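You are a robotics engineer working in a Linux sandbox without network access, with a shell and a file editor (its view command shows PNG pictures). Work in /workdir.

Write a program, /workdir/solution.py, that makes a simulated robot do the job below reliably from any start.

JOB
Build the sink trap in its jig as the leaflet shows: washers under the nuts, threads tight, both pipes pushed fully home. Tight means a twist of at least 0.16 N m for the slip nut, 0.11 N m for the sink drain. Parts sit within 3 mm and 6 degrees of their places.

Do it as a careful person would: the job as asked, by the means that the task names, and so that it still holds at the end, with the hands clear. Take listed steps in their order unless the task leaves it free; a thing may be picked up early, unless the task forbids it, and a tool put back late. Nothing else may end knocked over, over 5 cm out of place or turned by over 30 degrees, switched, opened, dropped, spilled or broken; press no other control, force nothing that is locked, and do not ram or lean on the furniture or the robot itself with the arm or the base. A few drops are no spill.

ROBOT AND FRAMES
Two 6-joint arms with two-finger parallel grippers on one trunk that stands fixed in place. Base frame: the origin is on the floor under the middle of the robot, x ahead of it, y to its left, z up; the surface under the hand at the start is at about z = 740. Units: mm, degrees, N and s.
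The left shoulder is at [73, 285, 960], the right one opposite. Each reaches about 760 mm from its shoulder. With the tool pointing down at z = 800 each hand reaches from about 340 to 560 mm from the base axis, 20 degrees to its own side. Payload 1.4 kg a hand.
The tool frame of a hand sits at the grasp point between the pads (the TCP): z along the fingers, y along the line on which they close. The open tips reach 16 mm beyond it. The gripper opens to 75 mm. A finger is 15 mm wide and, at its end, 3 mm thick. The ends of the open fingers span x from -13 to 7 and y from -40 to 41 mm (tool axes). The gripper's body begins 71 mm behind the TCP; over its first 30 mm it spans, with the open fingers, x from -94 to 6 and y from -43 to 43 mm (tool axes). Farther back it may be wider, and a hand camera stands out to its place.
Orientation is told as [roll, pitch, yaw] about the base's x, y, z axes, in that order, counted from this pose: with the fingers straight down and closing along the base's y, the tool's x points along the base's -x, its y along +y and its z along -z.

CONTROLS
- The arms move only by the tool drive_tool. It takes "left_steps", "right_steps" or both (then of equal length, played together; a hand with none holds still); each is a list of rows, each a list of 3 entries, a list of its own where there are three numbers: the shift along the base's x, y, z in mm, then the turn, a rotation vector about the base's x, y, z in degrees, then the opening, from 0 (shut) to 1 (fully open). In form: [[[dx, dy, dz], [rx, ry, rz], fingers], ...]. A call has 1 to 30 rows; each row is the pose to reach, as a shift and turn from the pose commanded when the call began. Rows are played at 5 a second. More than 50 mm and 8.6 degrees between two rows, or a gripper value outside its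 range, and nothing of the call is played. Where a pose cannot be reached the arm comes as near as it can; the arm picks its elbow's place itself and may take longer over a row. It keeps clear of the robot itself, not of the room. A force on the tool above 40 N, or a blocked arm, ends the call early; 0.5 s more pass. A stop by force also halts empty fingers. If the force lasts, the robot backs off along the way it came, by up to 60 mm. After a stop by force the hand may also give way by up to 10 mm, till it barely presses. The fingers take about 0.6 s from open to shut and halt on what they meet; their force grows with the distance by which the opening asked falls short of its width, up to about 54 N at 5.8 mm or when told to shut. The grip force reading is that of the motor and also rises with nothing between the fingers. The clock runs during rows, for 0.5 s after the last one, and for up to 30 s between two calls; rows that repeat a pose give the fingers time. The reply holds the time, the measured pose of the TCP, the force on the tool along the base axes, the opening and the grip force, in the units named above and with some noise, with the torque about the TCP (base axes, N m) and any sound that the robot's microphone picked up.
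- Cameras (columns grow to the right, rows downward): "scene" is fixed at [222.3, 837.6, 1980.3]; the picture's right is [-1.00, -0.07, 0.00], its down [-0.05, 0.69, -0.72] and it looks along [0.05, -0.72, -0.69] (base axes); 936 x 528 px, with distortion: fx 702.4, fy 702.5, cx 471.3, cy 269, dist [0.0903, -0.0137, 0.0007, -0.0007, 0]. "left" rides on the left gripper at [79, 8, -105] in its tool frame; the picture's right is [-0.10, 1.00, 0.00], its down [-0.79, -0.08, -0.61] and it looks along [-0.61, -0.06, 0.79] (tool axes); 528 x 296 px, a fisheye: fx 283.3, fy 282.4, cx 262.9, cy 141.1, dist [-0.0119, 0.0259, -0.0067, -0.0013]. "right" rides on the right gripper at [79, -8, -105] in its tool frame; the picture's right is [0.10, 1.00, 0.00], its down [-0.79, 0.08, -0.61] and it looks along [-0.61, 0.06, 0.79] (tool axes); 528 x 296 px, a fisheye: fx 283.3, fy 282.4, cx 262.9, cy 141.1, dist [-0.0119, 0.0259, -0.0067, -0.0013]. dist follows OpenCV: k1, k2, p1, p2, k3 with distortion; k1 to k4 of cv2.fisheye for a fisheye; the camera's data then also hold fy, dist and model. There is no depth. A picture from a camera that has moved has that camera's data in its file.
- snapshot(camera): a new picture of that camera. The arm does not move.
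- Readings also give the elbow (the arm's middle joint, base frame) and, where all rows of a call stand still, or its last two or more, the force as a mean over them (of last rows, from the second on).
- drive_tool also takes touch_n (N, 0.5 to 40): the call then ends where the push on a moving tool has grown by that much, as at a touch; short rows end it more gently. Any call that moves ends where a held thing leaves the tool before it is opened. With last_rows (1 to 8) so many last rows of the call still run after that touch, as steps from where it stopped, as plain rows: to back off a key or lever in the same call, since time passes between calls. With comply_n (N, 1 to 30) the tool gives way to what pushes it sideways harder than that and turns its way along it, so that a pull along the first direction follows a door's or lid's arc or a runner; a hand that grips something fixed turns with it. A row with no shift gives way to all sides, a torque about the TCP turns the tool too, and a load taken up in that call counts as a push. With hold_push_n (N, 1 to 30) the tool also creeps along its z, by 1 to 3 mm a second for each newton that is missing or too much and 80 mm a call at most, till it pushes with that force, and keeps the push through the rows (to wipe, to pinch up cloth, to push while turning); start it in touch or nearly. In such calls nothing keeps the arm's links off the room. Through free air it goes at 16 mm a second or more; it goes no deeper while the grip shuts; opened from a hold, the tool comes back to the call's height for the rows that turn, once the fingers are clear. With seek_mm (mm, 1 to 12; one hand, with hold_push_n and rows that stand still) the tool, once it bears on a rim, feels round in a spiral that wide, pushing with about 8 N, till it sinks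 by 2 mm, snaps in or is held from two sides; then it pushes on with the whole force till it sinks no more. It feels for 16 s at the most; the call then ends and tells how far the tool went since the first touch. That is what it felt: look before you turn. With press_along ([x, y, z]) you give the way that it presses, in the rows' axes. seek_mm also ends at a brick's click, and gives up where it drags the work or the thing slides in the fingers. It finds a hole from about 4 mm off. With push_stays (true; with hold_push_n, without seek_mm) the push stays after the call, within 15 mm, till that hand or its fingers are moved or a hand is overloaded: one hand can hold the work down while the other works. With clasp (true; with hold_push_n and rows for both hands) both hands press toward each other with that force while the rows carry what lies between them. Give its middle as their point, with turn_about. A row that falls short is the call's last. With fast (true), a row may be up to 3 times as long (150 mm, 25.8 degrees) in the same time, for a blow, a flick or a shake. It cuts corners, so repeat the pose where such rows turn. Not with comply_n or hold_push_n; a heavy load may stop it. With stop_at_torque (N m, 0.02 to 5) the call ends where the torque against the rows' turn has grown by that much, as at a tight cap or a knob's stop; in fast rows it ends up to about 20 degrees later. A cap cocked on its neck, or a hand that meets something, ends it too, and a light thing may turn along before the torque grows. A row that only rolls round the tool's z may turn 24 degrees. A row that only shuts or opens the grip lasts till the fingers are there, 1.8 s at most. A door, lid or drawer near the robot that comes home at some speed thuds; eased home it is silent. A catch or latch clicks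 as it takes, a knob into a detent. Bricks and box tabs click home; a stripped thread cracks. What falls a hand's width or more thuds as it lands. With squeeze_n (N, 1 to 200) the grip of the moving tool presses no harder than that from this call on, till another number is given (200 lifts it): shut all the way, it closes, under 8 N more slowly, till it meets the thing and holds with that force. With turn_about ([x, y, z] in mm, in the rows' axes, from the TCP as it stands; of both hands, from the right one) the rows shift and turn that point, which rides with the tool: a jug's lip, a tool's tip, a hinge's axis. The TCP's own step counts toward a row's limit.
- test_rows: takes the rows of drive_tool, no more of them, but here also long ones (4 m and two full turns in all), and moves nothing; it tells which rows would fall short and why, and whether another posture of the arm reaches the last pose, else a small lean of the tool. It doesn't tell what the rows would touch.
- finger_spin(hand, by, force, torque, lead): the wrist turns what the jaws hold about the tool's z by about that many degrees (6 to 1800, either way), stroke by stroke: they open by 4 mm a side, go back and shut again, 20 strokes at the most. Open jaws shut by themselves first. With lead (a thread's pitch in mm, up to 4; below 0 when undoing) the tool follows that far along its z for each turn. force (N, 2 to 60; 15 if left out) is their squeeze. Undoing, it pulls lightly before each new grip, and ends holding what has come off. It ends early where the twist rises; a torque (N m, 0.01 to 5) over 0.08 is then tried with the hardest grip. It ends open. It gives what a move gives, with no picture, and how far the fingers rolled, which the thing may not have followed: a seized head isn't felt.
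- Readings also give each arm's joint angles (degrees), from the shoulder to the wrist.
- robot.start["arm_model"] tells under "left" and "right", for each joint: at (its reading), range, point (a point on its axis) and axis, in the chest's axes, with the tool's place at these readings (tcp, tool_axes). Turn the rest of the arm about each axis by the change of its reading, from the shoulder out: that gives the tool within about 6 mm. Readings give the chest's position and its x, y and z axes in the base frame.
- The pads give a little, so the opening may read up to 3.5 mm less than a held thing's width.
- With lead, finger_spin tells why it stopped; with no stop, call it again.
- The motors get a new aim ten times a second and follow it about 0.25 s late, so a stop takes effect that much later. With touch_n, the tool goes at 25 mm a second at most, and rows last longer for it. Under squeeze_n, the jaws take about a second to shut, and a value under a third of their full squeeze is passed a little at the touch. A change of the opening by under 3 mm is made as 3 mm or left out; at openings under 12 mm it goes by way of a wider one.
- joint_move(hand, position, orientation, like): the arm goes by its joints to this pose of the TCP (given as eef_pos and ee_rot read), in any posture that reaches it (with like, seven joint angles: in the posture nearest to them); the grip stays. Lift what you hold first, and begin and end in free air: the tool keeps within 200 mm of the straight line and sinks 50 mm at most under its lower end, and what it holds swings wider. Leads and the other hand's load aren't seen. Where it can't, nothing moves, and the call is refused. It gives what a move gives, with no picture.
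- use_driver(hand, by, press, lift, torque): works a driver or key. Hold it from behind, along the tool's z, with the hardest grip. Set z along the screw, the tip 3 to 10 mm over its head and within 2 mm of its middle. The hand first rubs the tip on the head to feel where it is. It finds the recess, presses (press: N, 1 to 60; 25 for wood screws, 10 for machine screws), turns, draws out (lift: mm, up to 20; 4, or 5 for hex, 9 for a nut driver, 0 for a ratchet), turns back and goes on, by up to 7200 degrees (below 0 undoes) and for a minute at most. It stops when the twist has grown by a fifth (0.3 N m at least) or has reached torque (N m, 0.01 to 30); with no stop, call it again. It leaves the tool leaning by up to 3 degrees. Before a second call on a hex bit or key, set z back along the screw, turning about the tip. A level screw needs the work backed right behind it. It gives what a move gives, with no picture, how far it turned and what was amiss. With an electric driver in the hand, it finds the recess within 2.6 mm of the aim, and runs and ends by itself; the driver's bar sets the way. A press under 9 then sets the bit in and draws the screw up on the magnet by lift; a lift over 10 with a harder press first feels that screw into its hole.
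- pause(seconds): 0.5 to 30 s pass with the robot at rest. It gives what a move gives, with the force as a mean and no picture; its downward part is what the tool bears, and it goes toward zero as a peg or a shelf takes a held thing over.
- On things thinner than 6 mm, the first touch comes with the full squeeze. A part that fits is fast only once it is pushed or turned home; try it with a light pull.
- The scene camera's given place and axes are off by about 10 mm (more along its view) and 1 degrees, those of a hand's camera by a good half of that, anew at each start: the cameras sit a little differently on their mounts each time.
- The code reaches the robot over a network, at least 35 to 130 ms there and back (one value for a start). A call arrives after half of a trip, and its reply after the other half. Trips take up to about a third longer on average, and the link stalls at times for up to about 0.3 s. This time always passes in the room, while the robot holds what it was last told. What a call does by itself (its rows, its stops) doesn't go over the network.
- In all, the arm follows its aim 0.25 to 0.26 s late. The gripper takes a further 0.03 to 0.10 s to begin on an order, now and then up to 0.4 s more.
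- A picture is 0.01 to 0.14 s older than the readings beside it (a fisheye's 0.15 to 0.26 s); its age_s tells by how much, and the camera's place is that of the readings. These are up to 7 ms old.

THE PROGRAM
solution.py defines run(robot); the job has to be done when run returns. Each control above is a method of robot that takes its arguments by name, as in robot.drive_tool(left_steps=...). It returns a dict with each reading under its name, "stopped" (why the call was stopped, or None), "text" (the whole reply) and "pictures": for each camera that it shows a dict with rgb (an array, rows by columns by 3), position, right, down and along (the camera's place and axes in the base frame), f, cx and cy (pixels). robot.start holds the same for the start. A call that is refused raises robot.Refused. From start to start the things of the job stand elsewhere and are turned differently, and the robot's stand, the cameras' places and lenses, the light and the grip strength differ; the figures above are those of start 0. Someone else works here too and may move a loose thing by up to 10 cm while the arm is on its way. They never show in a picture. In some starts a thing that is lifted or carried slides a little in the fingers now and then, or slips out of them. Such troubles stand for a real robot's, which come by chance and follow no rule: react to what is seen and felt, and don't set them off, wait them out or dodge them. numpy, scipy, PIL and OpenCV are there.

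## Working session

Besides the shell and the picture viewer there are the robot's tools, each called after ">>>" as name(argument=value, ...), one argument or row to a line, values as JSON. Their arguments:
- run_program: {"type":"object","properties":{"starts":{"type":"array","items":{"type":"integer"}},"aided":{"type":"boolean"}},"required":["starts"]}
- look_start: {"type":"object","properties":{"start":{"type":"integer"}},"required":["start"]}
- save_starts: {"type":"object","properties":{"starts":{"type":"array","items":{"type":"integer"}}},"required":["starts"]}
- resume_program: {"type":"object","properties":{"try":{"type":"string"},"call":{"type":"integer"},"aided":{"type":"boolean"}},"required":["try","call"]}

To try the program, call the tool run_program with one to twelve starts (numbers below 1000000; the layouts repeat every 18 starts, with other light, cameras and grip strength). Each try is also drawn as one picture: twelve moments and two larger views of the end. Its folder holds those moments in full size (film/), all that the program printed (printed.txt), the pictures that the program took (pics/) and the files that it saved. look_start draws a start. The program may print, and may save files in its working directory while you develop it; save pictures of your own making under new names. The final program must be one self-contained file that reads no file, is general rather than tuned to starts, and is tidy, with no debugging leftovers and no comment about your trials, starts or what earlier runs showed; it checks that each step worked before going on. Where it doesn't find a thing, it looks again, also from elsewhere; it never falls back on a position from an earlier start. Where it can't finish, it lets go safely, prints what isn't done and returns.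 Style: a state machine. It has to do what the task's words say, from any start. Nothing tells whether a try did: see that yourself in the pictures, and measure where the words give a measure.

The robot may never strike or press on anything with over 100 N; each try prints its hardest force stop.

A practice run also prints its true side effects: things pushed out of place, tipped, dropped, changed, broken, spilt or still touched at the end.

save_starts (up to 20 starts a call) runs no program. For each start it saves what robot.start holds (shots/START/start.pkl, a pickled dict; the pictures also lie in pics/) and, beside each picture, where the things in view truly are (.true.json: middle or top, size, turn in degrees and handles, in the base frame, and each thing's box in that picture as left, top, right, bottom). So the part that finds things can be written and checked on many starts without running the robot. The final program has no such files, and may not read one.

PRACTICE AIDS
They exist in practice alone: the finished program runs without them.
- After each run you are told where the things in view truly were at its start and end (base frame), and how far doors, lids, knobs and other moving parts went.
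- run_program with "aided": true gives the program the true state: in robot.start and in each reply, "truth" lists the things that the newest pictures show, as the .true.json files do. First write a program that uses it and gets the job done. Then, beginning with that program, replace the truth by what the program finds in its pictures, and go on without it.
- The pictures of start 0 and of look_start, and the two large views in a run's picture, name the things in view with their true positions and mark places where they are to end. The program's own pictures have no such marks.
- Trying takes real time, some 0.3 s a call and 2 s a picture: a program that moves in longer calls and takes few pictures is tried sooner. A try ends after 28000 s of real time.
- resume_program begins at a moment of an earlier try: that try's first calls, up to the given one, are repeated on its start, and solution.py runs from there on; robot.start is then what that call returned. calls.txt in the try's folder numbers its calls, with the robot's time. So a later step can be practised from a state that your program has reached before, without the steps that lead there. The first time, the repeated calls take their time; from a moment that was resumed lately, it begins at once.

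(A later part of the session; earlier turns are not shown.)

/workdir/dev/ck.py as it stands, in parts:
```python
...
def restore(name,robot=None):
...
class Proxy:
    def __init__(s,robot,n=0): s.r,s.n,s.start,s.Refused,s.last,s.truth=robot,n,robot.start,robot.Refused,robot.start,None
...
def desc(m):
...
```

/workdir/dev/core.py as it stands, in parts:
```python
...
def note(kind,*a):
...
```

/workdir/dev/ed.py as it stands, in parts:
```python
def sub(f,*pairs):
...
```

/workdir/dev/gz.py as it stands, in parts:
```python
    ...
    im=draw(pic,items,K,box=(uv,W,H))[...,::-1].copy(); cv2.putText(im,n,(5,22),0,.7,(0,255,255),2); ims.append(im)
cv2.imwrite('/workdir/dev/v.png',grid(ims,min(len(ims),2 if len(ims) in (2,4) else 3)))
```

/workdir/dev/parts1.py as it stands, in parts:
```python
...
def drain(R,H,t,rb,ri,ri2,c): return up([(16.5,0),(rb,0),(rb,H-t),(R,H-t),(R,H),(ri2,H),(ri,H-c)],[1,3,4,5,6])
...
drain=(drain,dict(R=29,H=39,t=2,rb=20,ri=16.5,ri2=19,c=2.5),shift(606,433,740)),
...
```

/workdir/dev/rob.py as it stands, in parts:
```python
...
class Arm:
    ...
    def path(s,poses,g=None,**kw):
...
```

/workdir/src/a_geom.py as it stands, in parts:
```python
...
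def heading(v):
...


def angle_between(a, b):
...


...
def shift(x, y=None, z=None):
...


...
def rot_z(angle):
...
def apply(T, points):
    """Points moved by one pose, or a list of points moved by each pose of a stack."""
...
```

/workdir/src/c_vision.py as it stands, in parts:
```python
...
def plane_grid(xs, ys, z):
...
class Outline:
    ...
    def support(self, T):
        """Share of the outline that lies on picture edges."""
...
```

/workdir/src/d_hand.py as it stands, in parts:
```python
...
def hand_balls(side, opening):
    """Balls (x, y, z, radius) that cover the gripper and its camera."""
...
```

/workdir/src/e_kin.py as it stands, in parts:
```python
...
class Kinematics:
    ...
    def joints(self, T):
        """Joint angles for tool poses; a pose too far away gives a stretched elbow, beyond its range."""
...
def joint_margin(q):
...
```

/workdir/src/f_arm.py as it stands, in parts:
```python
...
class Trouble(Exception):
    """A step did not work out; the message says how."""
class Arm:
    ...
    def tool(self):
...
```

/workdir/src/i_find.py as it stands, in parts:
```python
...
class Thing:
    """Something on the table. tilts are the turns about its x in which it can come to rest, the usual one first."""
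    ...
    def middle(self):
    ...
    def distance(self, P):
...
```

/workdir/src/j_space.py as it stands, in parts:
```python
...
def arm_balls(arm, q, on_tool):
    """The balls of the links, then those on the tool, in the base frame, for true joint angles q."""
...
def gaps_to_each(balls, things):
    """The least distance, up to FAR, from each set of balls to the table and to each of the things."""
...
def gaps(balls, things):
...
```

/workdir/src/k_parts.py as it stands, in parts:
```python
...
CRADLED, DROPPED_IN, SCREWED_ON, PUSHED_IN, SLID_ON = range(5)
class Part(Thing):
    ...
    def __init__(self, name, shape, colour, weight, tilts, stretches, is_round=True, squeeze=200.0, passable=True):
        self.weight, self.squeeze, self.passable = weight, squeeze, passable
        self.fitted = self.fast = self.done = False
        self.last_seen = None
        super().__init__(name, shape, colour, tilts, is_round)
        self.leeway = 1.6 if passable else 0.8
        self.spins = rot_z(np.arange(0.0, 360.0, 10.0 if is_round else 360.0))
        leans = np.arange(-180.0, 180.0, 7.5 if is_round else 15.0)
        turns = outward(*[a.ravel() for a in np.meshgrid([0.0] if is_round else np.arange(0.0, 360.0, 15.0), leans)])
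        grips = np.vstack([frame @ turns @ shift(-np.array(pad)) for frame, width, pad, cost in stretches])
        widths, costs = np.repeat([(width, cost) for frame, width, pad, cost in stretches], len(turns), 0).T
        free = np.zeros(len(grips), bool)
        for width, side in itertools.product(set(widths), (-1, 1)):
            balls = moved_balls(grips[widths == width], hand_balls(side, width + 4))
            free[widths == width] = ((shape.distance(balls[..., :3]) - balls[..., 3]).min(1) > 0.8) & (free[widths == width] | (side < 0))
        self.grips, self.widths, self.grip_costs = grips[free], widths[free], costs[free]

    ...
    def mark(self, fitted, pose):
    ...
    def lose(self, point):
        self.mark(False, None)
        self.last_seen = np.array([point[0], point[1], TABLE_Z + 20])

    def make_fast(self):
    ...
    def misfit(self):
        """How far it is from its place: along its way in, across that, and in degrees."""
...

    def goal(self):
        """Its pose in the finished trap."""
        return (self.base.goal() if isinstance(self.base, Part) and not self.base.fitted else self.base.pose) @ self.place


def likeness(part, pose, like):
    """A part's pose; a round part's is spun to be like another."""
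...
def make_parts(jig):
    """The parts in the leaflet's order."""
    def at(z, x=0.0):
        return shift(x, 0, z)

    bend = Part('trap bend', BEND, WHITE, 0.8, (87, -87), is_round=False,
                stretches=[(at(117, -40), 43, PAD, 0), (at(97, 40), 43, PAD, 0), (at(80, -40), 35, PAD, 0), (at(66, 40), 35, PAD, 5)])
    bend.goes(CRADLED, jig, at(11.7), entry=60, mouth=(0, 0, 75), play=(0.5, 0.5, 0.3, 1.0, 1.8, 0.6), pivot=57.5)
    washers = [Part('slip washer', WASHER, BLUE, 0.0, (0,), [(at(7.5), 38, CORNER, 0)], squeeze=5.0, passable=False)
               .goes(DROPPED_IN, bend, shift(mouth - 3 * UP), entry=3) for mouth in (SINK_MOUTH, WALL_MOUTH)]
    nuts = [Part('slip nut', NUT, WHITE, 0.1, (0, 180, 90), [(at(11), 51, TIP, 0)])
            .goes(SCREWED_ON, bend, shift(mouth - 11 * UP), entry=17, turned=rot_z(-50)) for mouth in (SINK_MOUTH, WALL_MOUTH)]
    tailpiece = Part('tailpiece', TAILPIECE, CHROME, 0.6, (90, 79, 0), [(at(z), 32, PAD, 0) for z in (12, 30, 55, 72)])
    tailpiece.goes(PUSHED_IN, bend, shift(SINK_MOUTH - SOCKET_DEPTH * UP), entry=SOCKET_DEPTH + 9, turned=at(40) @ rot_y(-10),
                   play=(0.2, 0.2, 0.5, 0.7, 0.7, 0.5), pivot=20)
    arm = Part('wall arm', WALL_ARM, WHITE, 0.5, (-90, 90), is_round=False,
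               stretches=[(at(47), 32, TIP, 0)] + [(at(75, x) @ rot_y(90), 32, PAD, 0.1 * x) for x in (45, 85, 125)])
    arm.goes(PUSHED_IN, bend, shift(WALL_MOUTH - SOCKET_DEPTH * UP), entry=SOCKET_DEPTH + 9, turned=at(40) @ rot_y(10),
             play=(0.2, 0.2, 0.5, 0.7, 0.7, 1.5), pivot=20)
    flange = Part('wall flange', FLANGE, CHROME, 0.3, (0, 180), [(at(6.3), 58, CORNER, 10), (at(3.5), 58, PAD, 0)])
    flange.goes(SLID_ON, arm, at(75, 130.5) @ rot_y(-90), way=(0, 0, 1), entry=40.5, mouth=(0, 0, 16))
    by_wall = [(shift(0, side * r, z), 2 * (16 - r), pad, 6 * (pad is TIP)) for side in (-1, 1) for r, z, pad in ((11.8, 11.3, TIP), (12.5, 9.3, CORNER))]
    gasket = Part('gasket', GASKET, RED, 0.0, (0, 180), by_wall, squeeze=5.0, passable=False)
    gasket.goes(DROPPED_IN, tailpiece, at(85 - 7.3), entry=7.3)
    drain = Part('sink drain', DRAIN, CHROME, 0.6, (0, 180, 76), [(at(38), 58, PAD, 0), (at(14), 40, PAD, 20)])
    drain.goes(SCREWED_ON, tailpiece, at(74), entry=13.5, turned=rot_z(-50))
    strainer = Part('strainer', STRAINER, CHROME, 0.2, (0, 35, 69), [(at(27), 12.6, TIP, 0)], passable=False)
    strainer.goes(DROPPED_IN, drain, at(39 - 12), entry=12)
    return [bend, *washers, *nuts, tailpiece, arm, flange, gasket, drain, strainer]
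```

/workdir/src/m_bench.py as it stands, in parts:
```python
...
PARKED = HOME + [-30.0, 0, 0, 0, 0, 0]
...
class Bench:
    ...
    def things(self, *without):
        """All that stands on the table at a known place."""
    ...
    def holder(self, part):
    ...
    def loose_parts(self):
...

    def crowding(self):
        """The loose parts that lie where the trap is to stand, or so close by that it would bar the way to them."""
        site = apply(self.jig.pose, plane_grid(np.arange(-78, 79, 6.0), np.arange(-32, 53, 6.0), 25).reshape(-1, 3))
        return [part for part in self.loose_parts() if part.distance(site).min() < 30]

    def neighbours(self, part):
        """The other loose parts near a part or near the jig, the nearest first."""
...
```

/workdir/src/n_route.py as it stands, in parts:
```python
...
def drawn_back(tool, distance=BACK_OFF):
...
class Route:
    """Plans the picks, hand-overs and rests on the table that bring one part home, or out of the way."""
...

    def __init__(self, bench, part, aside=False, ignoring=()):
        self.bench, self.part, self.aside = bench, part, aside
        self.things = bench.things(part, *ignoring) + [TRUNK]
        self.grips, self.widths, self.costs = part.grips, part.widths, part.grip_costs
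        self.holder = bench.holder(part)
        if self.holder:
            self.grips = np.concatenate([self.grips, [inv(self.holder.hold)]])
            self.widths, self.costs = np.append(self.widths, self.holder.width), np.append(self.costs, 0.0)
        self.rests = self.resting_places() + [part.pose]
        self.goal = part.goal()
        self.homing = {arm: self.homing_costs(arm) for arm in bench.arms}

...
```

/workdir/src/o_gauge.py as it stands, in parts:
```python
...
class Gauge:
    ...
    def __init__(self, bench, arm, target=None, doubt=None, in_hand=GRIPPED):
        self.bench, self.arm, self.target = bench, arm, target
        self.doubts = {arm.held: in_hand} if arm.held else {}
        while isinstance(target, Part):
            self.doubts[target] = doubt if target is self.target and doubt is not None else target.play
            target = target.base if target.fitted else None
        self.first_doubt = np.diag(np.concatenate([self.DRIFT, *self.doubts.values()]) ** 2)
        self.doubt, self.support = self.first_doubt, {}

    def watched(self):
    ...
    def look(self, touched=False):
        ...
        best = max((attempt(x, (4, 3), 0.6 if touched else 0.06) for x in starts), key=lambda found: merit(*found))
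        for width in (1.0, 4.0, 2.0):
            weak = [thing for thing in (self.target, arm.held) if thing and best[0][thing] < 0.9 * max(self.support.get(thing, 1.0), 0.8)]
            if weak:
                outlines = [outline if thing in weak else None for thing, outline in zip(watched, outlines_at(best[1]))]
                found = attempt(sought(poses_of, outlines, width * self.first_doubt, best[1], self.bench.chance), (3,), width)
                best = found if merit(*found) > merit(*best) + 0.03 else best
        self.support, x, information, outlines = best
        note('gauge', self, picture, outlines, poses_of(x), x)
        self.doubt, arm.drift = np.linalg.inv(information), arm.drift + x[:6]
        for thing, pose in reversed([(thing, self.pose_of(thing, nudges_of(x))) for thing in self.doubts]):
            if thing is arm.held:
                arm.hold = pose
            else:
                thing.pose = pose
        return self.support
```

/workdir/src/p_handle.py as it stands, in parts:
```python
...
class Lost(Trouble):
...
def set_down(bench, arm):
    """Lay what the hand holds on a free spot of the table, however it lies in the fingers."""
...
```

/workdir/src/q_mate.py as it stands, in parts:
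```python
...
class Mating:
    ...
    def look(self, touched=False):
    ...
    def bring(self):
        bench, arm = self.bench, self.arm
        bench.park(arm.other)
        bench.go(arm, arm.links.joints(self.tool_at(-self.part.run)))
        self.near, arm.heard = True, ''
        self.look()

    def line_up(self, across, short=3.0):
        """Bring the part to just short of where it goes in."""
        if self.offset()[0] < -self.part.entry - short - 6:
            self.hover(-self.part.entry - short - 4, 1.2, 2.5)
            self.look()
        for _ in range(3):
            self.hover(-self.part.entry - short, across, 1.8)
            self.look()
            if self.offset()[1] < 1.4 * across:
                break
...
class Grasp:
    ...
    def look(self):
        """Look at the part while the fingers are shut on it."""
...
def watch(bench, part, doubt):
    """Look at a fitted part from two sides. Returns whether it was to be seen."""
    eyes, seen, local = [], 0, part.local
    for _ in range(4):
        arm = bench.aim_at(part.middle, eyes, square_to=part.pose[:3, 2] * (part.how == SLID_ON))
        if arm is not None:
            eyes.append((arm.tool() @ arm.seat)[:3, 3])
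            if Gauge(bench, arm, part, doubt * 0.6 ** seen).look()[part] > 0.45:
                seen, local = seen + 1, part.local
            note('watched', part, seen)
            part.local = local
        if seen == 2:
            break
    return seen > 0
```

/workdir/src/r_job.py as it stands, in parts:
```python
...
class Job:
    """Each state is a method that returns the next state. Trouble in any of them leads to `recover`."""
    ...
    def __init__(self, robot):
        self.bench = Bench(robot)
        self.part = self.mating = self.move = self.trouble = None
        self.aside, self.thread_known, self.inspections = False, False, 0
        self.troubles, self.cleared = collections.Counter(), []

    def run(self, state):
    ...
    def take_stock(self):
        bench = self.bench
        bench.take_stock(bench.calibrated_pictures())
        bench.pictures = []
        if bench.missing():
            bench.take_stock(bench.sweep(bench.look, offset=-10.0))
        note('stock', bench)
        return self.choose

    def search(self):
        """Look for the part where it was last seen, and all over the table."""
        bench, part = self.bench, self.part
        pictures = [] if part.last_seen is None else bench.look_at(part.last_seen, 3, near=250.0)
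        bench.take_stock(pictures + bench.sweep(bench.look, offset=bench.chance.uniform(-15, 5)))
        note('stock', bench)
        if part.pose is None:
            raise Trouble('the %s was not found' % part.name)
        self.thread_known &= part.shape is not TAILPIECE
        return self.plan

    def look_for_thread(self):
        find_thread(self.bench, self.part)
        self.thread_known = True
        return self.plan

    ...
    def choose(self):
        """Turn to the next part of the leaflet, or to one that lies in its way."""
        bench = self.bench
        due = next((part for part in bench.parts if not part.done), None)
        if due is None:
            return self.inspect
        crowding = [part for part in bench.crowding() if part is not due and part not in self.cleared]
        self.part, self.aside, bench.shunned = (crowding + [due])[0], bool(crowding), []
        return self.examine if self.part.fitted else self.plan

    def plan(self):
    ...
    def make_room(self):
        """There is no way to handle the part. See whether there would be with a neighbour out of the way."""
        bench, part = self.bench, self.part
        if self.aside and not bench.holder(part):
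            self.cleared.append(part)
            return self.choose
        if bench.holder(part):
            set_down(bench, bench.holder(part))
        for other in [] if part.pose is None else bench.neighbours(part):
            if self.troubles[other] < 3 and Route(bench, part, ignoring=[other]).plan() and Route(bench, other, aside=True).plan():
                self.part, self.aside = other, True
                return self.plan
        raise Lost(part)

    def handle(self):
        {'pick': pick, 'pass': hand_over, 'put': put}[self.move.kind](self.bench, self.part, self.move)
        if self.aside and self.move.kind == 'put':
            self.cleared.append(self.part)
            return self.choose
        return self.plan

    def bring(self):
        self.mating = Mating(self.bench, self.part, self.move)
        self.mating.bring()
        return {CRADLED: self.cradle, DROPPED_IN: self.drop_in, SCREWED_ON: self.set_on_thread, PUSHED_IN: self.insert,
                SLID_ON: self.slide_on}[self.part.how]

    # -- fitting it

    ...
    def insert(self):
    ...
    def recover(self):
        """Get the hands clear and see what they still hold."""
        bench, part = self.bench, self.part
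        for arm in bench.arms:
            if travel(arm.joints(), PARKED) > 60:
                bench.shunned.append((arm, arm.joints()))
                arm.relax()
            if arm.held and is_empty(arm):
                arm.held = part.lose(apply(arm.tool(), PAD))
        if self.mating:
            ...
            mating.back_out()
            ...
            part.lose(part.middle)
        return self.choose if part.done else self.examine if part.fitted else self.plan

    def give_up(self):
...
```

```bash
cd /workdir; cp -r src bak/src_062; cat dev/ed.py; cat > /tmp/e1.py <<'E'
import sys; sys.path.insert(0,'/workdir/dev')
from ed import sub
sub('k_parts.py','''    def goal(self):
        """Its pose in the finished trap."""''','''    def could_be_there(self):
        """Whether a part that has been put into the trap can have come to rest as it is supposed to."""
        along, across, angle = self.misfit()
        if self.how in (CRADLED, SLID_ON):
            return across < 3.5 or self.how == CRADLED
        return along < 3.5 and (across < 8 and angle < 35 if self.how == DROPPED_IN else across < 3.5 and angle < 12)

    def goal(self):
        """Its pose in the finished trap."""''',
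'''        self.last_seen = None
''','''        self.last_seen = self.seal = None
''',
'''        self.mark(False, None)
''','''        self.mark(False, None)
        self.done = False
''',
'''    return [bend, *washers''','''    nuts[0].seal, nuts[1].seal, drain.seal = *washers, gasket
    return [bend, *washers''')
sub('o_gauge.py','''        self.doubt, self.support = self.first_doubt, {}
''','''        self.doubt, self.support, self.in_view = self.first_doubt, {}, []
''','''        note('gauge', self''','''        self.in_view = [thing for thing, outline in zip(watched, outlines) if outline.count > 40]
        note('gauge', self''')
sub('q_mate.py','''        self.near, arm.heard = True, ''
        self.look()
''','''        self.near, arm.heard = True, ''
        for again in (False, True, True):
            self.look(again)
            if self.gauge.support[self.part.base] > 0.45:
                return
        raise Trouble('the %s is not to be seen' % self.part.base.name)

    def misses_seal(self):
        """Whether the seal that belongs under the part has gone."""
        seal = self.part.seal
        return seal in self.gauge.in_view and self.gauge.support[seal] < 0.15
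''',
'''    eyes, seen, local = [], 0, part.local
    for _ in range(4):
''','''    if not part.could_be_there():
        part.local = likeness(part, part.place, part.local)
    eyes, seen, local = [], 0, part.local
    for _ in range(4):
''',
'''.look()[part] > 0.45:
                seen, local''','''.look()[part] > 0.45 and part.could_be_there():
                seen, local''')
sub('n_route.py','''    def __init__(self, bench, part, aside=False, ignoring=()):
        self.bench, self.part, self.aside = bench, part, aside
        self.things = bench.things(part, *ignoring) + [TRUNK]
''','''    def __init__(self, bench, part, aside=False, ignoring=(), supposing=()):
        self.bench, self.part, self.aside = bench, part, aside
        self.things = bench.things(part, *ignoring) + [TRUNK, *supposing]
''')
open('/workdir/src/n_route.py','a').write('''

def will_be_barred(bench, part):
    """Whether the trap, as it will stand when the part's turn comes, would keep both hands from it."""
    earlier = bench.parts[:bench.parts.index(part)]
    trap = [Thing(other.name, other.shape, pose=shift(beside) @ other.goal()) for other in earlier
            for beside in np.outer((-8, 8), bench.jig.pose[:3, 0] + bench.jig.pose[:3, 1])]
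    return bool(earlier) and not Route(bench, part, True, earlier, trap).plan()
''')
sub('r_job.py','''        self.troubles, self.cleared = collections.Counter(), []
''','''        self.troubles, self.in_the_way = collections.Counter(), []
''',
'''        note('stock', bench)
        return self.choose

    def search''','''        note('stock', bench)
        return self.foresee

    def foresee(self):
        """Note the parts that have to be moved aside before the trap is built."""
        bench = self.bench
        self.in_the_way = [part for part in bench.loose_parts()[::-1] if bench.is_on_site(part) or will_be_barred(bench, part)]
        note('log', 'IN THE WAY', [part.name for part in self.in_the_way])
        return self.choose

    def search''',
'''        if part.pose is None:
            raise Trouble('the %s was not found' % part.name)
        self.thread_known &= part.shape is not TAILPIECE
        return self.plan
''','''        self.thread_known &= part.shape is not TAILPIECE
        if part.pose is not None:
            return self.plan
        if part is bench.due():
            part.mark(True, part.goal())
        raise Trouble('the %s was not found' % part.name)
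''',
'''        due = next((part for part in bench.parts if not part.done), None)
        if due is None:
            return self.inspect
        crowding = [part for part in bench.crowding() if part is not due and part not in self.cleared]
        self.part, self.aside, bench.shunned = (crowding + [due])[0], bool(crowding), []
''','''        due = bench.due()
        if due is None:
            return self.inspect
        first = [part for part in [arm.held for arm in bench.arms] + self.in_the_way if part not in (None, due) and not part.fitted]
        self.part, self.aside, bench.shunned = (first + [due])[0], bool(first), []
''',
'''        if self.aside and not bench.holder(part):
            self.cleared.append(part)
            return self.choose
        if bench.holder(part):
            set_down(bench, bench.holder(part))
        for other in [] if part.pose is None else bench.neighbours(part):
            if self.troubles[other] < 3 and Route(bench, part, ignoring=[other]).plan() and Route(bench, other, aside=True).plan():
                self.part, self.aside = other, True
                return self.plan
        raise Lost(part)
''','''        if bench.holder(part):
            set_down(bench, bench.holder(part))
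            raise Trouble('the %s was held awkwardly' % part.name)
        for other in bench.neighbours(part):
            if self.troubles[other] < 3 and Route(bench, other, True).plan() and Route(bench, part, self.aside, [other]).plan():
                self.part, self.aside = other, True
                return self.plan
        if self.aside:
            return self.leave_be
        raise Lost(part)

    def leave_be(self):
        self.in_the_way = [part for part in self.in_the_way if part is not self.part]
        return self.choose
''',
'''        if self.aside and self.move.kind == 'put':
            self.cleared.append(self.part)
            return self.choose
        return self.plan
''','''        return self.leave_be if self.aside and self.move.kind == 'put' else self.plan
''',
'''        self.mating.bring()
        return {''','''        self.mating.bring()
        if self.mating.misses_seal():
            self.part.seal.done = False
            raise Trouble('the %s has gone from under the %s' % (self.part.seal.name, self.part.name))
        return {''',
'''        return self.choose if part.done else self.examine if part.fitted else self.plan
''','''        if part is not bench.due() and not self.aside:
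            return self.choose
        return self.examine if part.fitted else self.plan
''')
sub('m_bench.py','''    def crowding(self):
        """The loose parts that lie where the trap is to stand, or so close by that it would bar the way to them."""
        site = apply(self.jig.pose, plane_grid(np.arange(-78, 79, 6.0), np.arange(-32, 53, 6.0), 25).reshape(-1, 3))
        return [part for part in self.loose_parts() if part.distance(site).min() < 30]
''','''    def due(self):
        """The first part of the leaflet that is not done."""
        return next((part for part in self.parts if not part.done), None)

    def is_on_site(self, part):
        """Whether a loose part lies where the trap is to stand, or right beside that."""
        site = apply(self.jig.pose, plane_grid(np.arange(-78, 79, 6.0), np.arange(-32, 53, 6.0), 25).reshape(-1, 3))
        return part.distance(site).min() < 30
''')
E
python /tmp/e1.py; cat > dev/plan0.py <<'E'
from ck import *
class Mock:
    Refused=KeyError
    start=pickle.load(open('/workdir/shots/0/start.pkl','rb'))
def fresh(old):
    job=Job(Mock()); b=job.bench
    def pose(t): return t.__dict__.get('pose',t.__dict__.get('local'))
    for n in ('jig','leaflet','board','pegs'): getattr(b,n).pose=pose(getattr(old,n))
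    for p,o in zip(b.parts,old.parts): p.pose=pose(o)
    b.bare_spots=old.bare_spots
    for a in b.arms: a.q=a.command=PARKED.copy()
    return job
def load(s):
    f=glob.glob(f'/workdir/runs/*_start{s}/ck_*_choose.pkl')
    if int(s)>17: return fresh(restore(min(f,key=lambda n:(-int(n.split('/')[3][:3]),int(n.split('_')[-2]))))[0].bench)
    return fresh(restore(f'plan{s}.pkl'))
def show(p,r,t): print('  %-11s %.1fs'%(p.name,time.time()-t),p.middle.round(0),' | '.join(desc(m) for m in r) if r else '**** NONE')
def plan_all(job,quiet=False):
    b=job.bench; t=time.time(); job.foresee(); print('  in the way',[p.name for p in job.in_the_way],'%.1fs'%(time.time()-t),'jig',b.jig.middle.round(0))
    for p in job.in_the_way:
        if p is b.parts[0]: continue
        t=time.time(); r=Route(b,p,True).plan(); show(p,r,t)
        if r: p.pose=r[-1].tool@inv(r[-1].grip); print('      ->',p.middle.round(0))
    for p in b.parts:
        t=time.time(); r=Route(b,p).plan()
        if not(quiet and r): show(p,r,t)
        p.mark(True,p.goal()); p.done=True
if __name__=='__main__':
  for s in sys.argv[1:]: print(s); plan_all(load(s),int(s)>17)
E
cd dev; python plan0.py 9 15 17 20 22
```

```text
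def sub(f,*pairs):
    p='/workdir/src/'+f if '/' not in f else f; s=open(p).read()
    for a,b in zip(pairs[::2],pairs[1::2]):
        assert s.count(a)==1,(f,s.count(a),a[:70])
        s=s.replace(a,b)
    open(p,'w').write(s)
9
  in the way ['sink drain', 'tailpiece'] 2.0s jig [ 509. -221.  770.]
  sink drain  0.0s [744.  81. 760.] **** NONE
  tailpiece   1.3s [ 450. -194.  766.] pick r z55 t25 j3=131 o14 | put r z55 t0 j3=94 o22
      -> [304. -40. 756.]
  trap bend   1.4s [450. -18. 761.] pick l z117 t12 j3=85 o22 | pass>r z97 | place r z97 t30 j3=103 o22
  slip washer 0.0s [ 466. -386.  759.] pick r z15 t22 j3=109 o22 | place r z15 t22 j3=80 o22
  slip washer 0.0s [ 457. -457.  759.] pick r z15 t22 j3=105 o22 | place r z15 t22 j3=88 o22
  slip nut    0.3s [657.  48. 750.] pick l z15 t44 j3=54 o22 | put l z15 t45 j3=148 o22 | pick r z16 t22 j3=99 o22 | place r z16 t22 j3=82 o22
  slip nut    0.1s [576. 135. 750.] pick r z15 t45 j3=32 o22 | place r z15 t45 j3=120 o22
  tailpiece   0.8s [304. -40. 756.] pick l z55 t30 j3=90 o22 | place l z55 t60 j3=68 o22
  wall arm    2.2s [ 474. -684.  756.] pick r z74 t30 j3=65 o22 | put r z75 t30 j3=95 o22 | pick l z74 t0 j3=90 o22 | pass>r z75 | place r z75 t15 j3=88 o22
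  wall flange 2.3s [479. 254. 748.] pick l z13 t7 j3=85 o17 | pass>r z3 | place r z3 t59 j3=94 o17
  gasket      0.5s [ 446. -526.  767.] pick r z17 t45 j3=106 o8 | place r z17 t45 j3=106 o22
  sink drain  0.0s [744.  81. 760.] **** NONE
  strainer    0.0s [ 426. -300.  757.] pick r z32 t37 j3=140 o22 | place r z32 t37 j3=88 o22
15
  in the way ['strainer', 'gasket', 'tailpiece', 'slip nut'] 1.3s jig [512. -31. 770.]
  strainer    0.2s [ 601. -102.  757.] pick r z31 t52 j3=73 o14 | put r z31 t52 j3=123 o22
      -> [352.  90. 757.]
  gasket      0.5s [ 361. -313.  767.] **** NONE
  tailpiece   0.7s [432. -56. 765.] pick l z54 t24 j3=85 o22 | put l z55 t7 j3=93 o22
      -> [307. -36. 756.]
  slip nut    0.2s [613. -35. 750.] **** NONE
  trap bend   1.1s [542. 167. 761.] pick l z117 t11 j3=86 o22 | pass>r z97 | place r z97 t30 j3=85 o22
  slip washer 0.1s [ 400. -180.  759.] pick r z15 t37 j3=141 o22 | place r z15 t37 j3=76 o22
  slip washer 0.0s [ 379. -246.  759.] pick r z15 t30 j3=142 o22 | place r z15 t30 j3=81 o22
  slip nut    0.2s [613. -35. 750.] **** NONE
  slip nut    0.2s [411. 308. 750.] pick l z16 t37 j3=142 o22 | place l z16 t37 j3=48 o14
  tailpiece   1.1s [307. -36. 756.] pick l z55 t22 j3=113 o22 | place l z55 t67 j3=60 o22
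  wall arm    1.6s [ 451. -478.  756.] pick r z74 t15 j3=84 o22 | pass>l z75 | place l z75 t75 j3=107 o22
  wall flange 2.8s [574. 387. 748.] pick l z14 t30 j3=85 o17 | pass>r z3 | place r z3 t64 j3=95 o17
  gasket      0.5s [ 361. -313.  767.] **** NONE
  sink drain  0.1s [319. 319. 760.] pick l z38 t44 j3=152 o17 | place l z38 t45 j3=80 o17
  strainer    0.0s [352.  90. 757.] pick l z31 t45 j3=149 o22 | place l z31 t45 j3=77 o22
17
  in the way ['gasket'] 1.3s jig [ 365. -413.  770.]
  gasket      0.4s [ 146. -642.  767.] **** NONE
  trap bend   1.7s [ 553. -356.  761.] pick r z79 t27 j3=92 o22 | pass>l z117 | place l z117 t90 j3=44 o22
  slip washer 0.1s [ 198. -594.  759.] pick r z14 t0 j3=106 o22 | place r z14 t0 j3=87 o22
  slip washer 0.0s [ 252. -547.  769.] pick r z14 t0 j3=109 o22 | place r z14 t0 j3=101 o22
  slip nut    0.0s [650.  13. 750.] pick r z15 t44 j3=40 o22 | place r z15 t45 j3=142 o22
  slip nut    0.0s [ 698. -232.  750.] pick r z15 t44 j3=58 o22 | place r z15 t45 j3=141 o22
  tailpiece   0.6s [ 378. -600.  756.] pick r z54 t37 j3=83 o22 | place r z55 t52 j3=114 o22
  wall arm    2.3s [ 140. -846.  756.] pick r z75 t29 j3=76 o22 | put r z75 t30 j3=131 o22 | pick l z75 t30 j3=88 o22 | pass>r z51 | place r z51 t0 j3=107 o22
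  wall flange 3.4s [ 664. -134.  748.] pick r z14 t45 j3=66 o17 | put r z14 t45 j3=138 o17 | pick l z13 t15 j3=85 o17 | pass>r z3 | place r z3 t62 j3=114 o17
  gasket      0.4s [ 146. -642.  767.] **** NONE
  sink drain  0.0s [461. -11. 760.] pick r z38 t22 j3=83 o17 | place r z38 t22 j3=103 o17
  strainer    0.0s [  81. -530.  757.] pick r z31 t15 j3=146 o22 | place r z31 t15 j3=88 o22
20
  in the way ['strainer'] 1.2s jig [516.  75. 770.]
  strainer    0.2s [629.  53. 757.] pick l z31 t44 j3=53 o22 | put l z31 t45 j3=139 o22
      -> [459. 298. 757.]
22
  in the way ['tailpiece'] 2.0s jig [522.  62. 770.]
  tailpiece   0.7s [655. 114. 756.] **** NONE
  tailpiece   0.8s [655. 114. 756.] **** NONE
```

```bash
cd /workdir; cat src/e_kin.py src/d_hand.py; cd dev; python - <<'E'
from ed import sub
sub('/workdir/dev/plan0.py',"    b.bare_spots=old","    b.pegs.pose=b.board.pose@rot_z(0 if b.board.pose[:3,0]@b.jig.pose[:3,0]>0 else 180)\n    b.bare_spots=old")
E
cat > why.py <<'E'
from plan0 import *
def why(b,p,n=6):
    things=b.things(p)+[TRUNK]; out=[]
    for arm in b.arms:
        tools=p.pose@p.spins@p.grips[:,None]; Q=arm.links.joints(tools); m=joint_margin(Q)
        ok=np.argwhere(m>0); print(arm.name,'reachable',len(ok),'best margin %.1f'%np.nanmax(m))
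        for g,s in ok:
            T=tools[g,s]; each=gaps_to_each(arm_balls(arm,Q[g,s],hand_balls(arm.side,min(p.widths[g]+8,75))),things)
            ml,mb=(joint_margin(arm.links.joints(U)) for U in (shift(30*UP)@T,drawn_back(T)))
            out.append((min(each.min(),m[g,s]),arm.name,'tilt %d z%d'%(angle_between(T[:3,2],-UP),apply(p.grips[g],PAD)[2]),Q[g,s].round(0),'margins %.1f %.1f %.1f'%(m[g,s],ml,mb),'gap %.1f'%each.min(),(['table']+[t.name for t in things])[each.argmin()]))
    for o in sorted(out,key=lambda o:-o[0])[:n]: print('  ',*o[1:])
if __name__=='__main__':
  for s,k in ((9,9),(15,3),(22,5),(15,8)):
    b=load(str(s)).bench; print(s,b.parts[k].name,b.parts[k].middle,'jig',b.jig.pose[:3,3],heading(b.jig.pose[:3,0])); why(b,b.parts[k])
E
python why.py
```

```text
# ---------------------------------------------------------------- arm kinematics

TOOL_DOWN = np.diag([-1.0, 1.0, -1.0, 1.0])
JOINT_LOW = np.array([-148.0, -88.0, 22.0, -88.0, 3.0, -118.0])
JOINT_HIGH = np.array([173.0, 118.0, 175.0, 88.0, 177.0, 118.0])
WRIST_TO_TCP = np.array([44.0, 0.0, 166.3])
UPPER_ARM, FOREARM, WRIST_LINK = 264.0, np.array([-60.0, 0.0, 245.0]), 74.0
STIFFNESS = np.radians([80.0, 80.0, 80.0, 10.0, 10.0, 10.0])  # N m per degree


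class Kinematics:
    """One arm's links. side is +1 for the right arm and -1 for its mirror image, the left one."""

    def __init__(self, side):
        self.side = side
        self.base = np.array([60.0, -300.0 * side, 960.0])

    def frames(self, q):
        s, q = self.side, np.moveaxis(np.asarray(q, float), -1, 0)
        F = [shift(self.base) @ rot_z(s * q[0])]
        for link in (shift(20, 0, 0) @ rot_y(q[1]), shift(0, 0, UPPER_ARM) @ rot_y(q[2]), shift(FOREARM) @ rot_y(q[3]),
                     shift(0, 0, WRIST_LINK) @ rot_x(s * (q[4] - 90)), rot_z(s * q[5]), shift(WRIST_TO_TCP)):
            F.append(F[-1] @ link)
        return F

    def tool(self, q):
        return self.frames(q)[-1]

    def axes(self, F):
        signs = (self.side, 1, 1, 1, self.side, self.side)
        return [sign * f[..., :3, column] for f, sign, column in zip(F, signs, (2, 1, 1, 1, 0, 2))]

    def jacobian(self, q, point):
        """Shift of a point that rides with the tool (mm) and turn of the tool (degrees) for each degree of each joint."""
        F = self.frames(q)
        axes = np.array(self.axes(F))
        return np.hstack([np.radians(np.cross(axes, point - np.array([f[:3, 3] for f in F[:6]]))), axes]).T

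    def gravity(self, q):
        """Rough torque of the arm's weight on each joint, N m."""
        F = self.frames(q)
        masses = ((1, 1.3, (0, 0, 132, 1)), (2, 1.0, (-50, 0, 130, 1)), (3, 0.45, (0, 0, 55, 1)), (5, 1.0, (10, 0, 60, 1)))
        middles = [(k, mass, F[k] @ middle) for k, mass, middle in masses]
        torques = []
        for j, axis in enumerate(self.axes(F)):
            moment = sum(mass * (middle - F[j][..., 3]) for k, mass, middle in middles if k >= j)
            torques.append(9.81e-3 * (axis[..., 1] * moment[..., 0] - axis[..., 0] * moment[..., 1]))
        return np.stack(torques, -1)

    def joints(self, T):
        """Joint angles for tool poses; a pose too far away gives a stretched elbow, beyond its range."""
        s = self.side
        wrist = T[..., :3, 3] - T[..., :3, :3] @ WRIST_TO_TCP - self.base
        azimuth = np.degrees(np.arctan2(wrist[..., 1], wrist[..., 0]))
        M = rot_z(-azimuth) @ T
        sway = np.degrees(np.arcsin(np.clip(-M[..., 1, 2], -1, 1)))
        pitch = (np.degrees(np.arctan2(M[..., 0, 2], M[..., 2, 2])) + 60) % 360 - 60
        roll = np.degrees(np.arctan2(M[..., 1, 0], M[..., 1, 1]))
        r = np.hypot(wrist[..., 0], wrist[..., 1]) - 20 - WRIST_LINK * np.sin(np.radians(pitch))
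        z = wrist[..., 2] - WRIST_LINK * np.cos(np.radians(pitch))
        a, b = UPPER_ARM, norm(FOREARM)
        cosine = (r * r + z * z - a * a - b * b) / (2 * a * b)
        bend = np.arccos(np.clip(cosine, -1, 1))
        shoulder = np.degrees(np.arctan2(r, z) - np.arctan2(b * np.sin(bend), a + b * np.cos(bend)))
        elbow = np.degrees(bend + np.arctan2(-FOREARM[0], FOREARM[2])) - 100 * np.maximum(cosine - 1, 0)
        return np.stack([s * azimuth, shoulder, elbow, pitch - shoulder - elbow, 90 + s * sway, s * roll], -1)


def joint_margin(q):
    return np.minimum(q - JOINT_LOW, JOINT_HIGH - q).min(-1)


# How an arm truly stands differs from its readings by joint offsets, by the give of its gears under the
# motors' torque, and by their play.
ARM_ERROR_SPREAD = np.array([2.5] * 6 + [0.02, 0.03, 0.04, 0.3, 0.3, 0.2] + [0.08, 0.02, 0.02, 0.05, 0.06, 0.06])


def arm_bends(errors, gravity, lead):
    give, play = errors[6:12] + [0.06, 0.06, 0.06, 0.5, 0.5, 0.5], errors[12:] + [0.08, 0, 0, 0, 0.02, 0.02]
    torque = gravity - [0, 9, 5, 0, 0, 0] - STIFFNESS * lead
    return errors[:6] + give * torque - play * np.clip(np.divide(lead, [0.25, 1.2, 0.8, 0.7, 0.7, 0.5]), -1, 1)


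# ---------------------------------------------------------------- the gripper
# Finger points are (x, u, z) in the tool's frame, with u counted outward from the pad.

FULL_OPENING = 75.0
FINGER_TIP = [(-17.6, 0.5, 1.9), (-4.4, 0.1, 14.5), (7.4, 0.5, 16.0), (6.5, 3.0, 14.5), (6.65, 7.65, -12.5)]
FINGER_EDGES = {-1: [(-46.6, 1.9, -35.6)] + FINGER_TIP + [(6.4, 23.7, -50.1), (3.8, 25.7, -63.0)],
                1: [(-55.2, 1.8, -46.2)] + FINGER_TIP + [(7.1, 24.7, -55.1), (6.8, 25.0, -62.0)]}
SLIDER_EDGES = ([(7.25, -8.0, -64.9), (7.25, -33.0, -64.9)], [(3.3, -35.3, -65.1), (1.5, -35.3, -71.7)])
FINGER_BALLS = np.array([  # x, u, z, radius
    (5.3, 1.6, 14.3, 1.7), (1.0, 1.6, 14.0, 1.7), (-3.2, 1.6, 13.3, 1.7),
    (4.8, 2.1, 9.5, 2.2), (-1.5, 2.1, 9.0, 2.2), (-7.5, 2.1, 8.0, 2.2),
    (4.3, 2.7, 3.0, 2.7), (-5.0, 2.7, 2.5, 2.7), (-14.0, 2.7, 1.5, 2.7),
    (3.6, 3.5, -5.0, 3.5), (-8.0, 3.5, -5.0, 3.5), (-19.0, 3.5, -5.5, 3.5),
    (2.5, 4.6, -15.0, 4.7), (-11.0, 4.6, -15.0, 4.7), (-25.0, 4.6, -15.0, 4.7),
    (0.5, 7.0, -27.0, 7.5), (-16.0, 7.0, -27.0, 7.5), (-32.0, 7.0, -27.0, 7.5),
    (-2.0, 10.5, -41.0, 10.5), (-21.0, 10.5, -41.0, 10.5), (-40.0, 10.5, -41.0, 10.5),
    (-3.0, 14.0, -57.0, 14.0), (-29.0, 14.0, -57.0, 14.0), (-55.0, 14.0, -57.0, 14.0), (-78.0, 13.0, -68.0, 15.0)])
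BODY_BALLS = np.array([(x, y, -78.0, 17.0) for x in (-82, -56, -30, -4) for y in (-32, -11, 11, 32)]
                      + [(-44, 0, -105, 36), (-44, 0, -135, 36), (15, 0, -118, 15), (42, 0, -118, 14), (62, 0, -116, 14)])


def finger_points(points, side, finger, opening):
    P = np.array(points, float)
    P[..., 1] = side * finger * (P[..., 1] + opening / 2)
    return P


def nominal_seat(side):
    """The hand camera's pose in the tool's frame, as designed."""
    return shift(79, -8 * side, -105) @ rot_z(90 - 5.6 * side) @ rot_x(-37.75)


def finger_shape(side, opening):
    lines = [finger_points(FINGER_EDGES[finger], side, finger, opening) for finger in (-1, 1)]
    lines += [finger_points(edge, side, -1, opening) for edge in SLIDER_EDGES]
    return Shape([Lines(*map(list, lines))], (0, 0, -20), 1.0)


def hand_blocks(side, opening):
    """Corners of convex blocks that cover what the hand's own camera sees of it."""
    blocks = [[(x, y, z) for x in (-94, 9) for y in (-47, 47) for z in (-71, -100)],
              finger_points([(x, u, z) for x in (-15, 7.5) for u in (-35.5, 25) for z in (-64.8, -80)], side, -1, opening),
              finger_points([(x, u, z) for x in (-94, -70) for u in (-35.5, 25) for z in (-64.8, -80)], side, 1, opening)]
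    for finger, edge in FINGER_EDGES.items():
        blocks.append(finger_points(FINGER_TIP, side, finger, opening))
        upper = edge[:2] + edge[5:] + [(-70, 2, -63), (-70, 25, -63), (7, 25, -72), (7, 3, -63)]
        blocks.append(finger_points(upper, side, finger, opening))
    return [np.array(block, float) for block in blocks]


@functools.lru_cache(maxsize=200)
def hand_balls(side, opening):
    """Balls (x, y, z, radius) that cover the gripper and its camera."""
    fingers = [finger_points(FINGER_BALLS, side, finger, opening) for finger in (-1, 1)]
    return np.vstack(fingers + [BODY_BALLS, [(83, -8 * side, -110, 24)]])
9 sink drain [744.22  80.92 759.5 ] jig [ 508.71 -220.6   740.03] -89.77760323859674
left reachable 53 best margin 38.1
right reachable 0 best margin -23.2
   left tilt 60 z38 [15. 84. 30.  6. 77. -7.] margins 8.1 8.6 39.0 gap -0.7 table
   left tilt 60 z38 [17. 82. 35.  3. 88. -1.] margins 13.2 13.7 41.8 gap -11.5 slip nut
   left tilt 60 z38 [19. 83. 33.  4. 98.  5.] margins 11.2 11.7 40.6 gap -11.9 slip nut
   left tilt 67 z38 [ 24.  87.  29.   0. 121.  15.] margins 6.8 9.4 36.6 gap -19.2 table
   left tilt 67 z38 [ 22.  81.  44. -10. 111.   9.] margins 21.5 23.1 46.0 gap -19.2 table
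   left tilt 67 z38 [ 20.  78.  49. -15.  99.   4.] margins 27.4 28.8 50.8 gap -19.2 table
15 slip nut [612.88 -35.15 750.  ] jig [511.5  -31.11 740.1 ] -90.98980885980608
left reachable 95 best margin 54.0
right reachable 118 best margin 59.5
   right tilt 37 z16 [ 21.  76.  37.  38.  65. -38.] margins 15.2 12.5 28.1 gap 4.0 table
   right tilt 44 z15 [ 18.  76.  40.  36.  53. -48.] margins 17.5 15.8 27.7 gap 2.9 jig
   right tilt 37 z16 [ 22.  71.  48.  29.  70. -28.] margins 26.2 24.5 38.4 gap 2.0 jig
   right tilt 44 z15 [ 19.  69.  55.  22.  59. -37.] margins 32.8 31.9 43.1 gap -1.1 jig
   right tilt 52 z15 [ 17.  71.  53.  22.  47. -46.] margins 30.7 30.2 39.0 gap -4.3 table
   right tilt 52 z15 [ 18.  66.  66.   7.  54. -34.] margins 44.1 43.9 48.9 gap -4.6 jig
22 tailpiece [655.   114.42 756.  ] jig [522.06  62.46 739.91] -91.67366595247307
left reachable 792 best margin 62.6
right reachable 328 best margin 39.8
   left tilt 45 z30 [15. 61. 74. -0. 83.  7.] margins 52.1 51.8 64.6 gap 0.5 table
   left tilt 31 z30 [15. 75. 38. 37. 81.  4.] margins 15.8 12.9 30.9 gap 0.5 table
   left tilt 31 z12 [15. 68. 53. 29. 81.  4.] margins 30.5 28.7 41.4 gap 0.5 table
   left tilt 38 z30 [15. 66. 60. 16. 82.  6.] margins 38.2 37.1 50.6 gap 0.4 table
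   left tilt 38 z12 [15. 61. 69. 12. 82.  6.] margins 47.5 46.5 58.2 gap 0.4 table
   left tilt 30 z12 [18. 68. 52. 30. 92.  2.] margins 29.9 27.9 40.8 gap -1.8 jig
15 gasket [ 360.59 -313.19  766.9 ] jig [511.5  -31.11 740.1 ] -90.98980885980608
left reachable 58 best margin 41.7
right reachable 562 best margin 54.8
   right tilt 0 z15 [-11.  22. 128.  30.  90.  79.] margins 39.0 39.0 39.0 gap 2.8 pegs
   right tilt 0 z15 [-11.  23. 126.  31.  90.  69.] margins 49.0 49.0 46.5 gap 2.8 pegs
   right tilt 0 z15 [-11.  25. 123.  32.  90.  59.] margins 51.6 49.3 46.0 gap 2.8 pegs
   right tilt 0 z15 [-11.  26. 121.  33.  90.  50.] margins 53.6 48.7 45.4 gap 2.8 pegs
   right tilt 0 z15 [-10.  27. 119.  34.  90.  41.] margins 54.5 48.1 44.8 gap 2.8 pegs
   right tilt 0 z15 [ -9.  28. 118.  34.  90.  31.] margins 53.8 47.5 44.3 gap 2.8 pegs
```

```bash
cd /workdir/dev; python - <<'E'
from why import *
for s,k in ((15,8),(17,8)):
    job=load(str(s)); b=job.bench; p=b.parts[k]
    for o in b.parts[:k]: o.mark(True,o.goal())
    r=Route(b,p); print(s,'homing',{a.name:np.sort(c)[:3] for a,c in r.homing.items()},[desc(m) for m in r.plan() or []], p.middle, (inv(b.pegs.pose)@p.pose)[:3,3])
b=load('15').bench; p=b.parts[3]; things=b.things(p)+[TRUNK]; arm=b.arms[1]
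for arm in b.arms:
  tools=p.pose@p.spins@p.grips[:,None]; Q=arm.links.joints(tools)
  for g,s in np.argwhere(joint_margin(Q)>5):
    T=tools[g,s]; hb=hand_balls(arm.side,59)
    back=gaps(arm_balls(arm,arm.links.joints(drawn_back(T,np.linspace(0,45,7))),hb),things)
    up=gaps(arm_balls(arm,arm.links.joints(shift(np.outer(np.linspace(0,45,7),UP))@T),hb),things)
    if back[0]>-1: print(arm.name,Q[g,s].round(0),back.round(0),up.round(0))
E
```

```text
15 homing {'left': array([ 8.09,  8.65, 11.08]), 'right': array([ 9.2 ,  9.34, 11.8 ])} ['pick r z17 t45 j3=155 o22', 'place r z17 t45 j3=81 o22'] [ 360.59 -313.19  766.9 ] [ 64.62 -35.53  22.  ]
17 homing {'left': array([inf, inf, inf]), 'right': array([2.15, 2.52, 5.19])} ['pick r z17 t29 j3=134 o22', 'place r z17 t30 j3=115 o22'] [ 146.04 -641.59  766.9 ] [ 65.74 -34.8   22.  ]
right [ 22.  71.  48.  29.  70. -28.] [2. 3. 2. 1. 3. 4. 6.] [ 2.  7. 11. 15. 19. 21. 23.]
right [ 21.  76.  37.  38.  65. -38.] [ 4.  1. -2. -0.  4.  5.  8.] [ 4.  5.  6. 10. 15. 21. 27.]
right [ 18.  76.  40.  36.  53. -48.] [ 3.  2.  0. -0. -2. -3. -2.] [ 3.  3.  3.  5. 10. 16. 20.]
```

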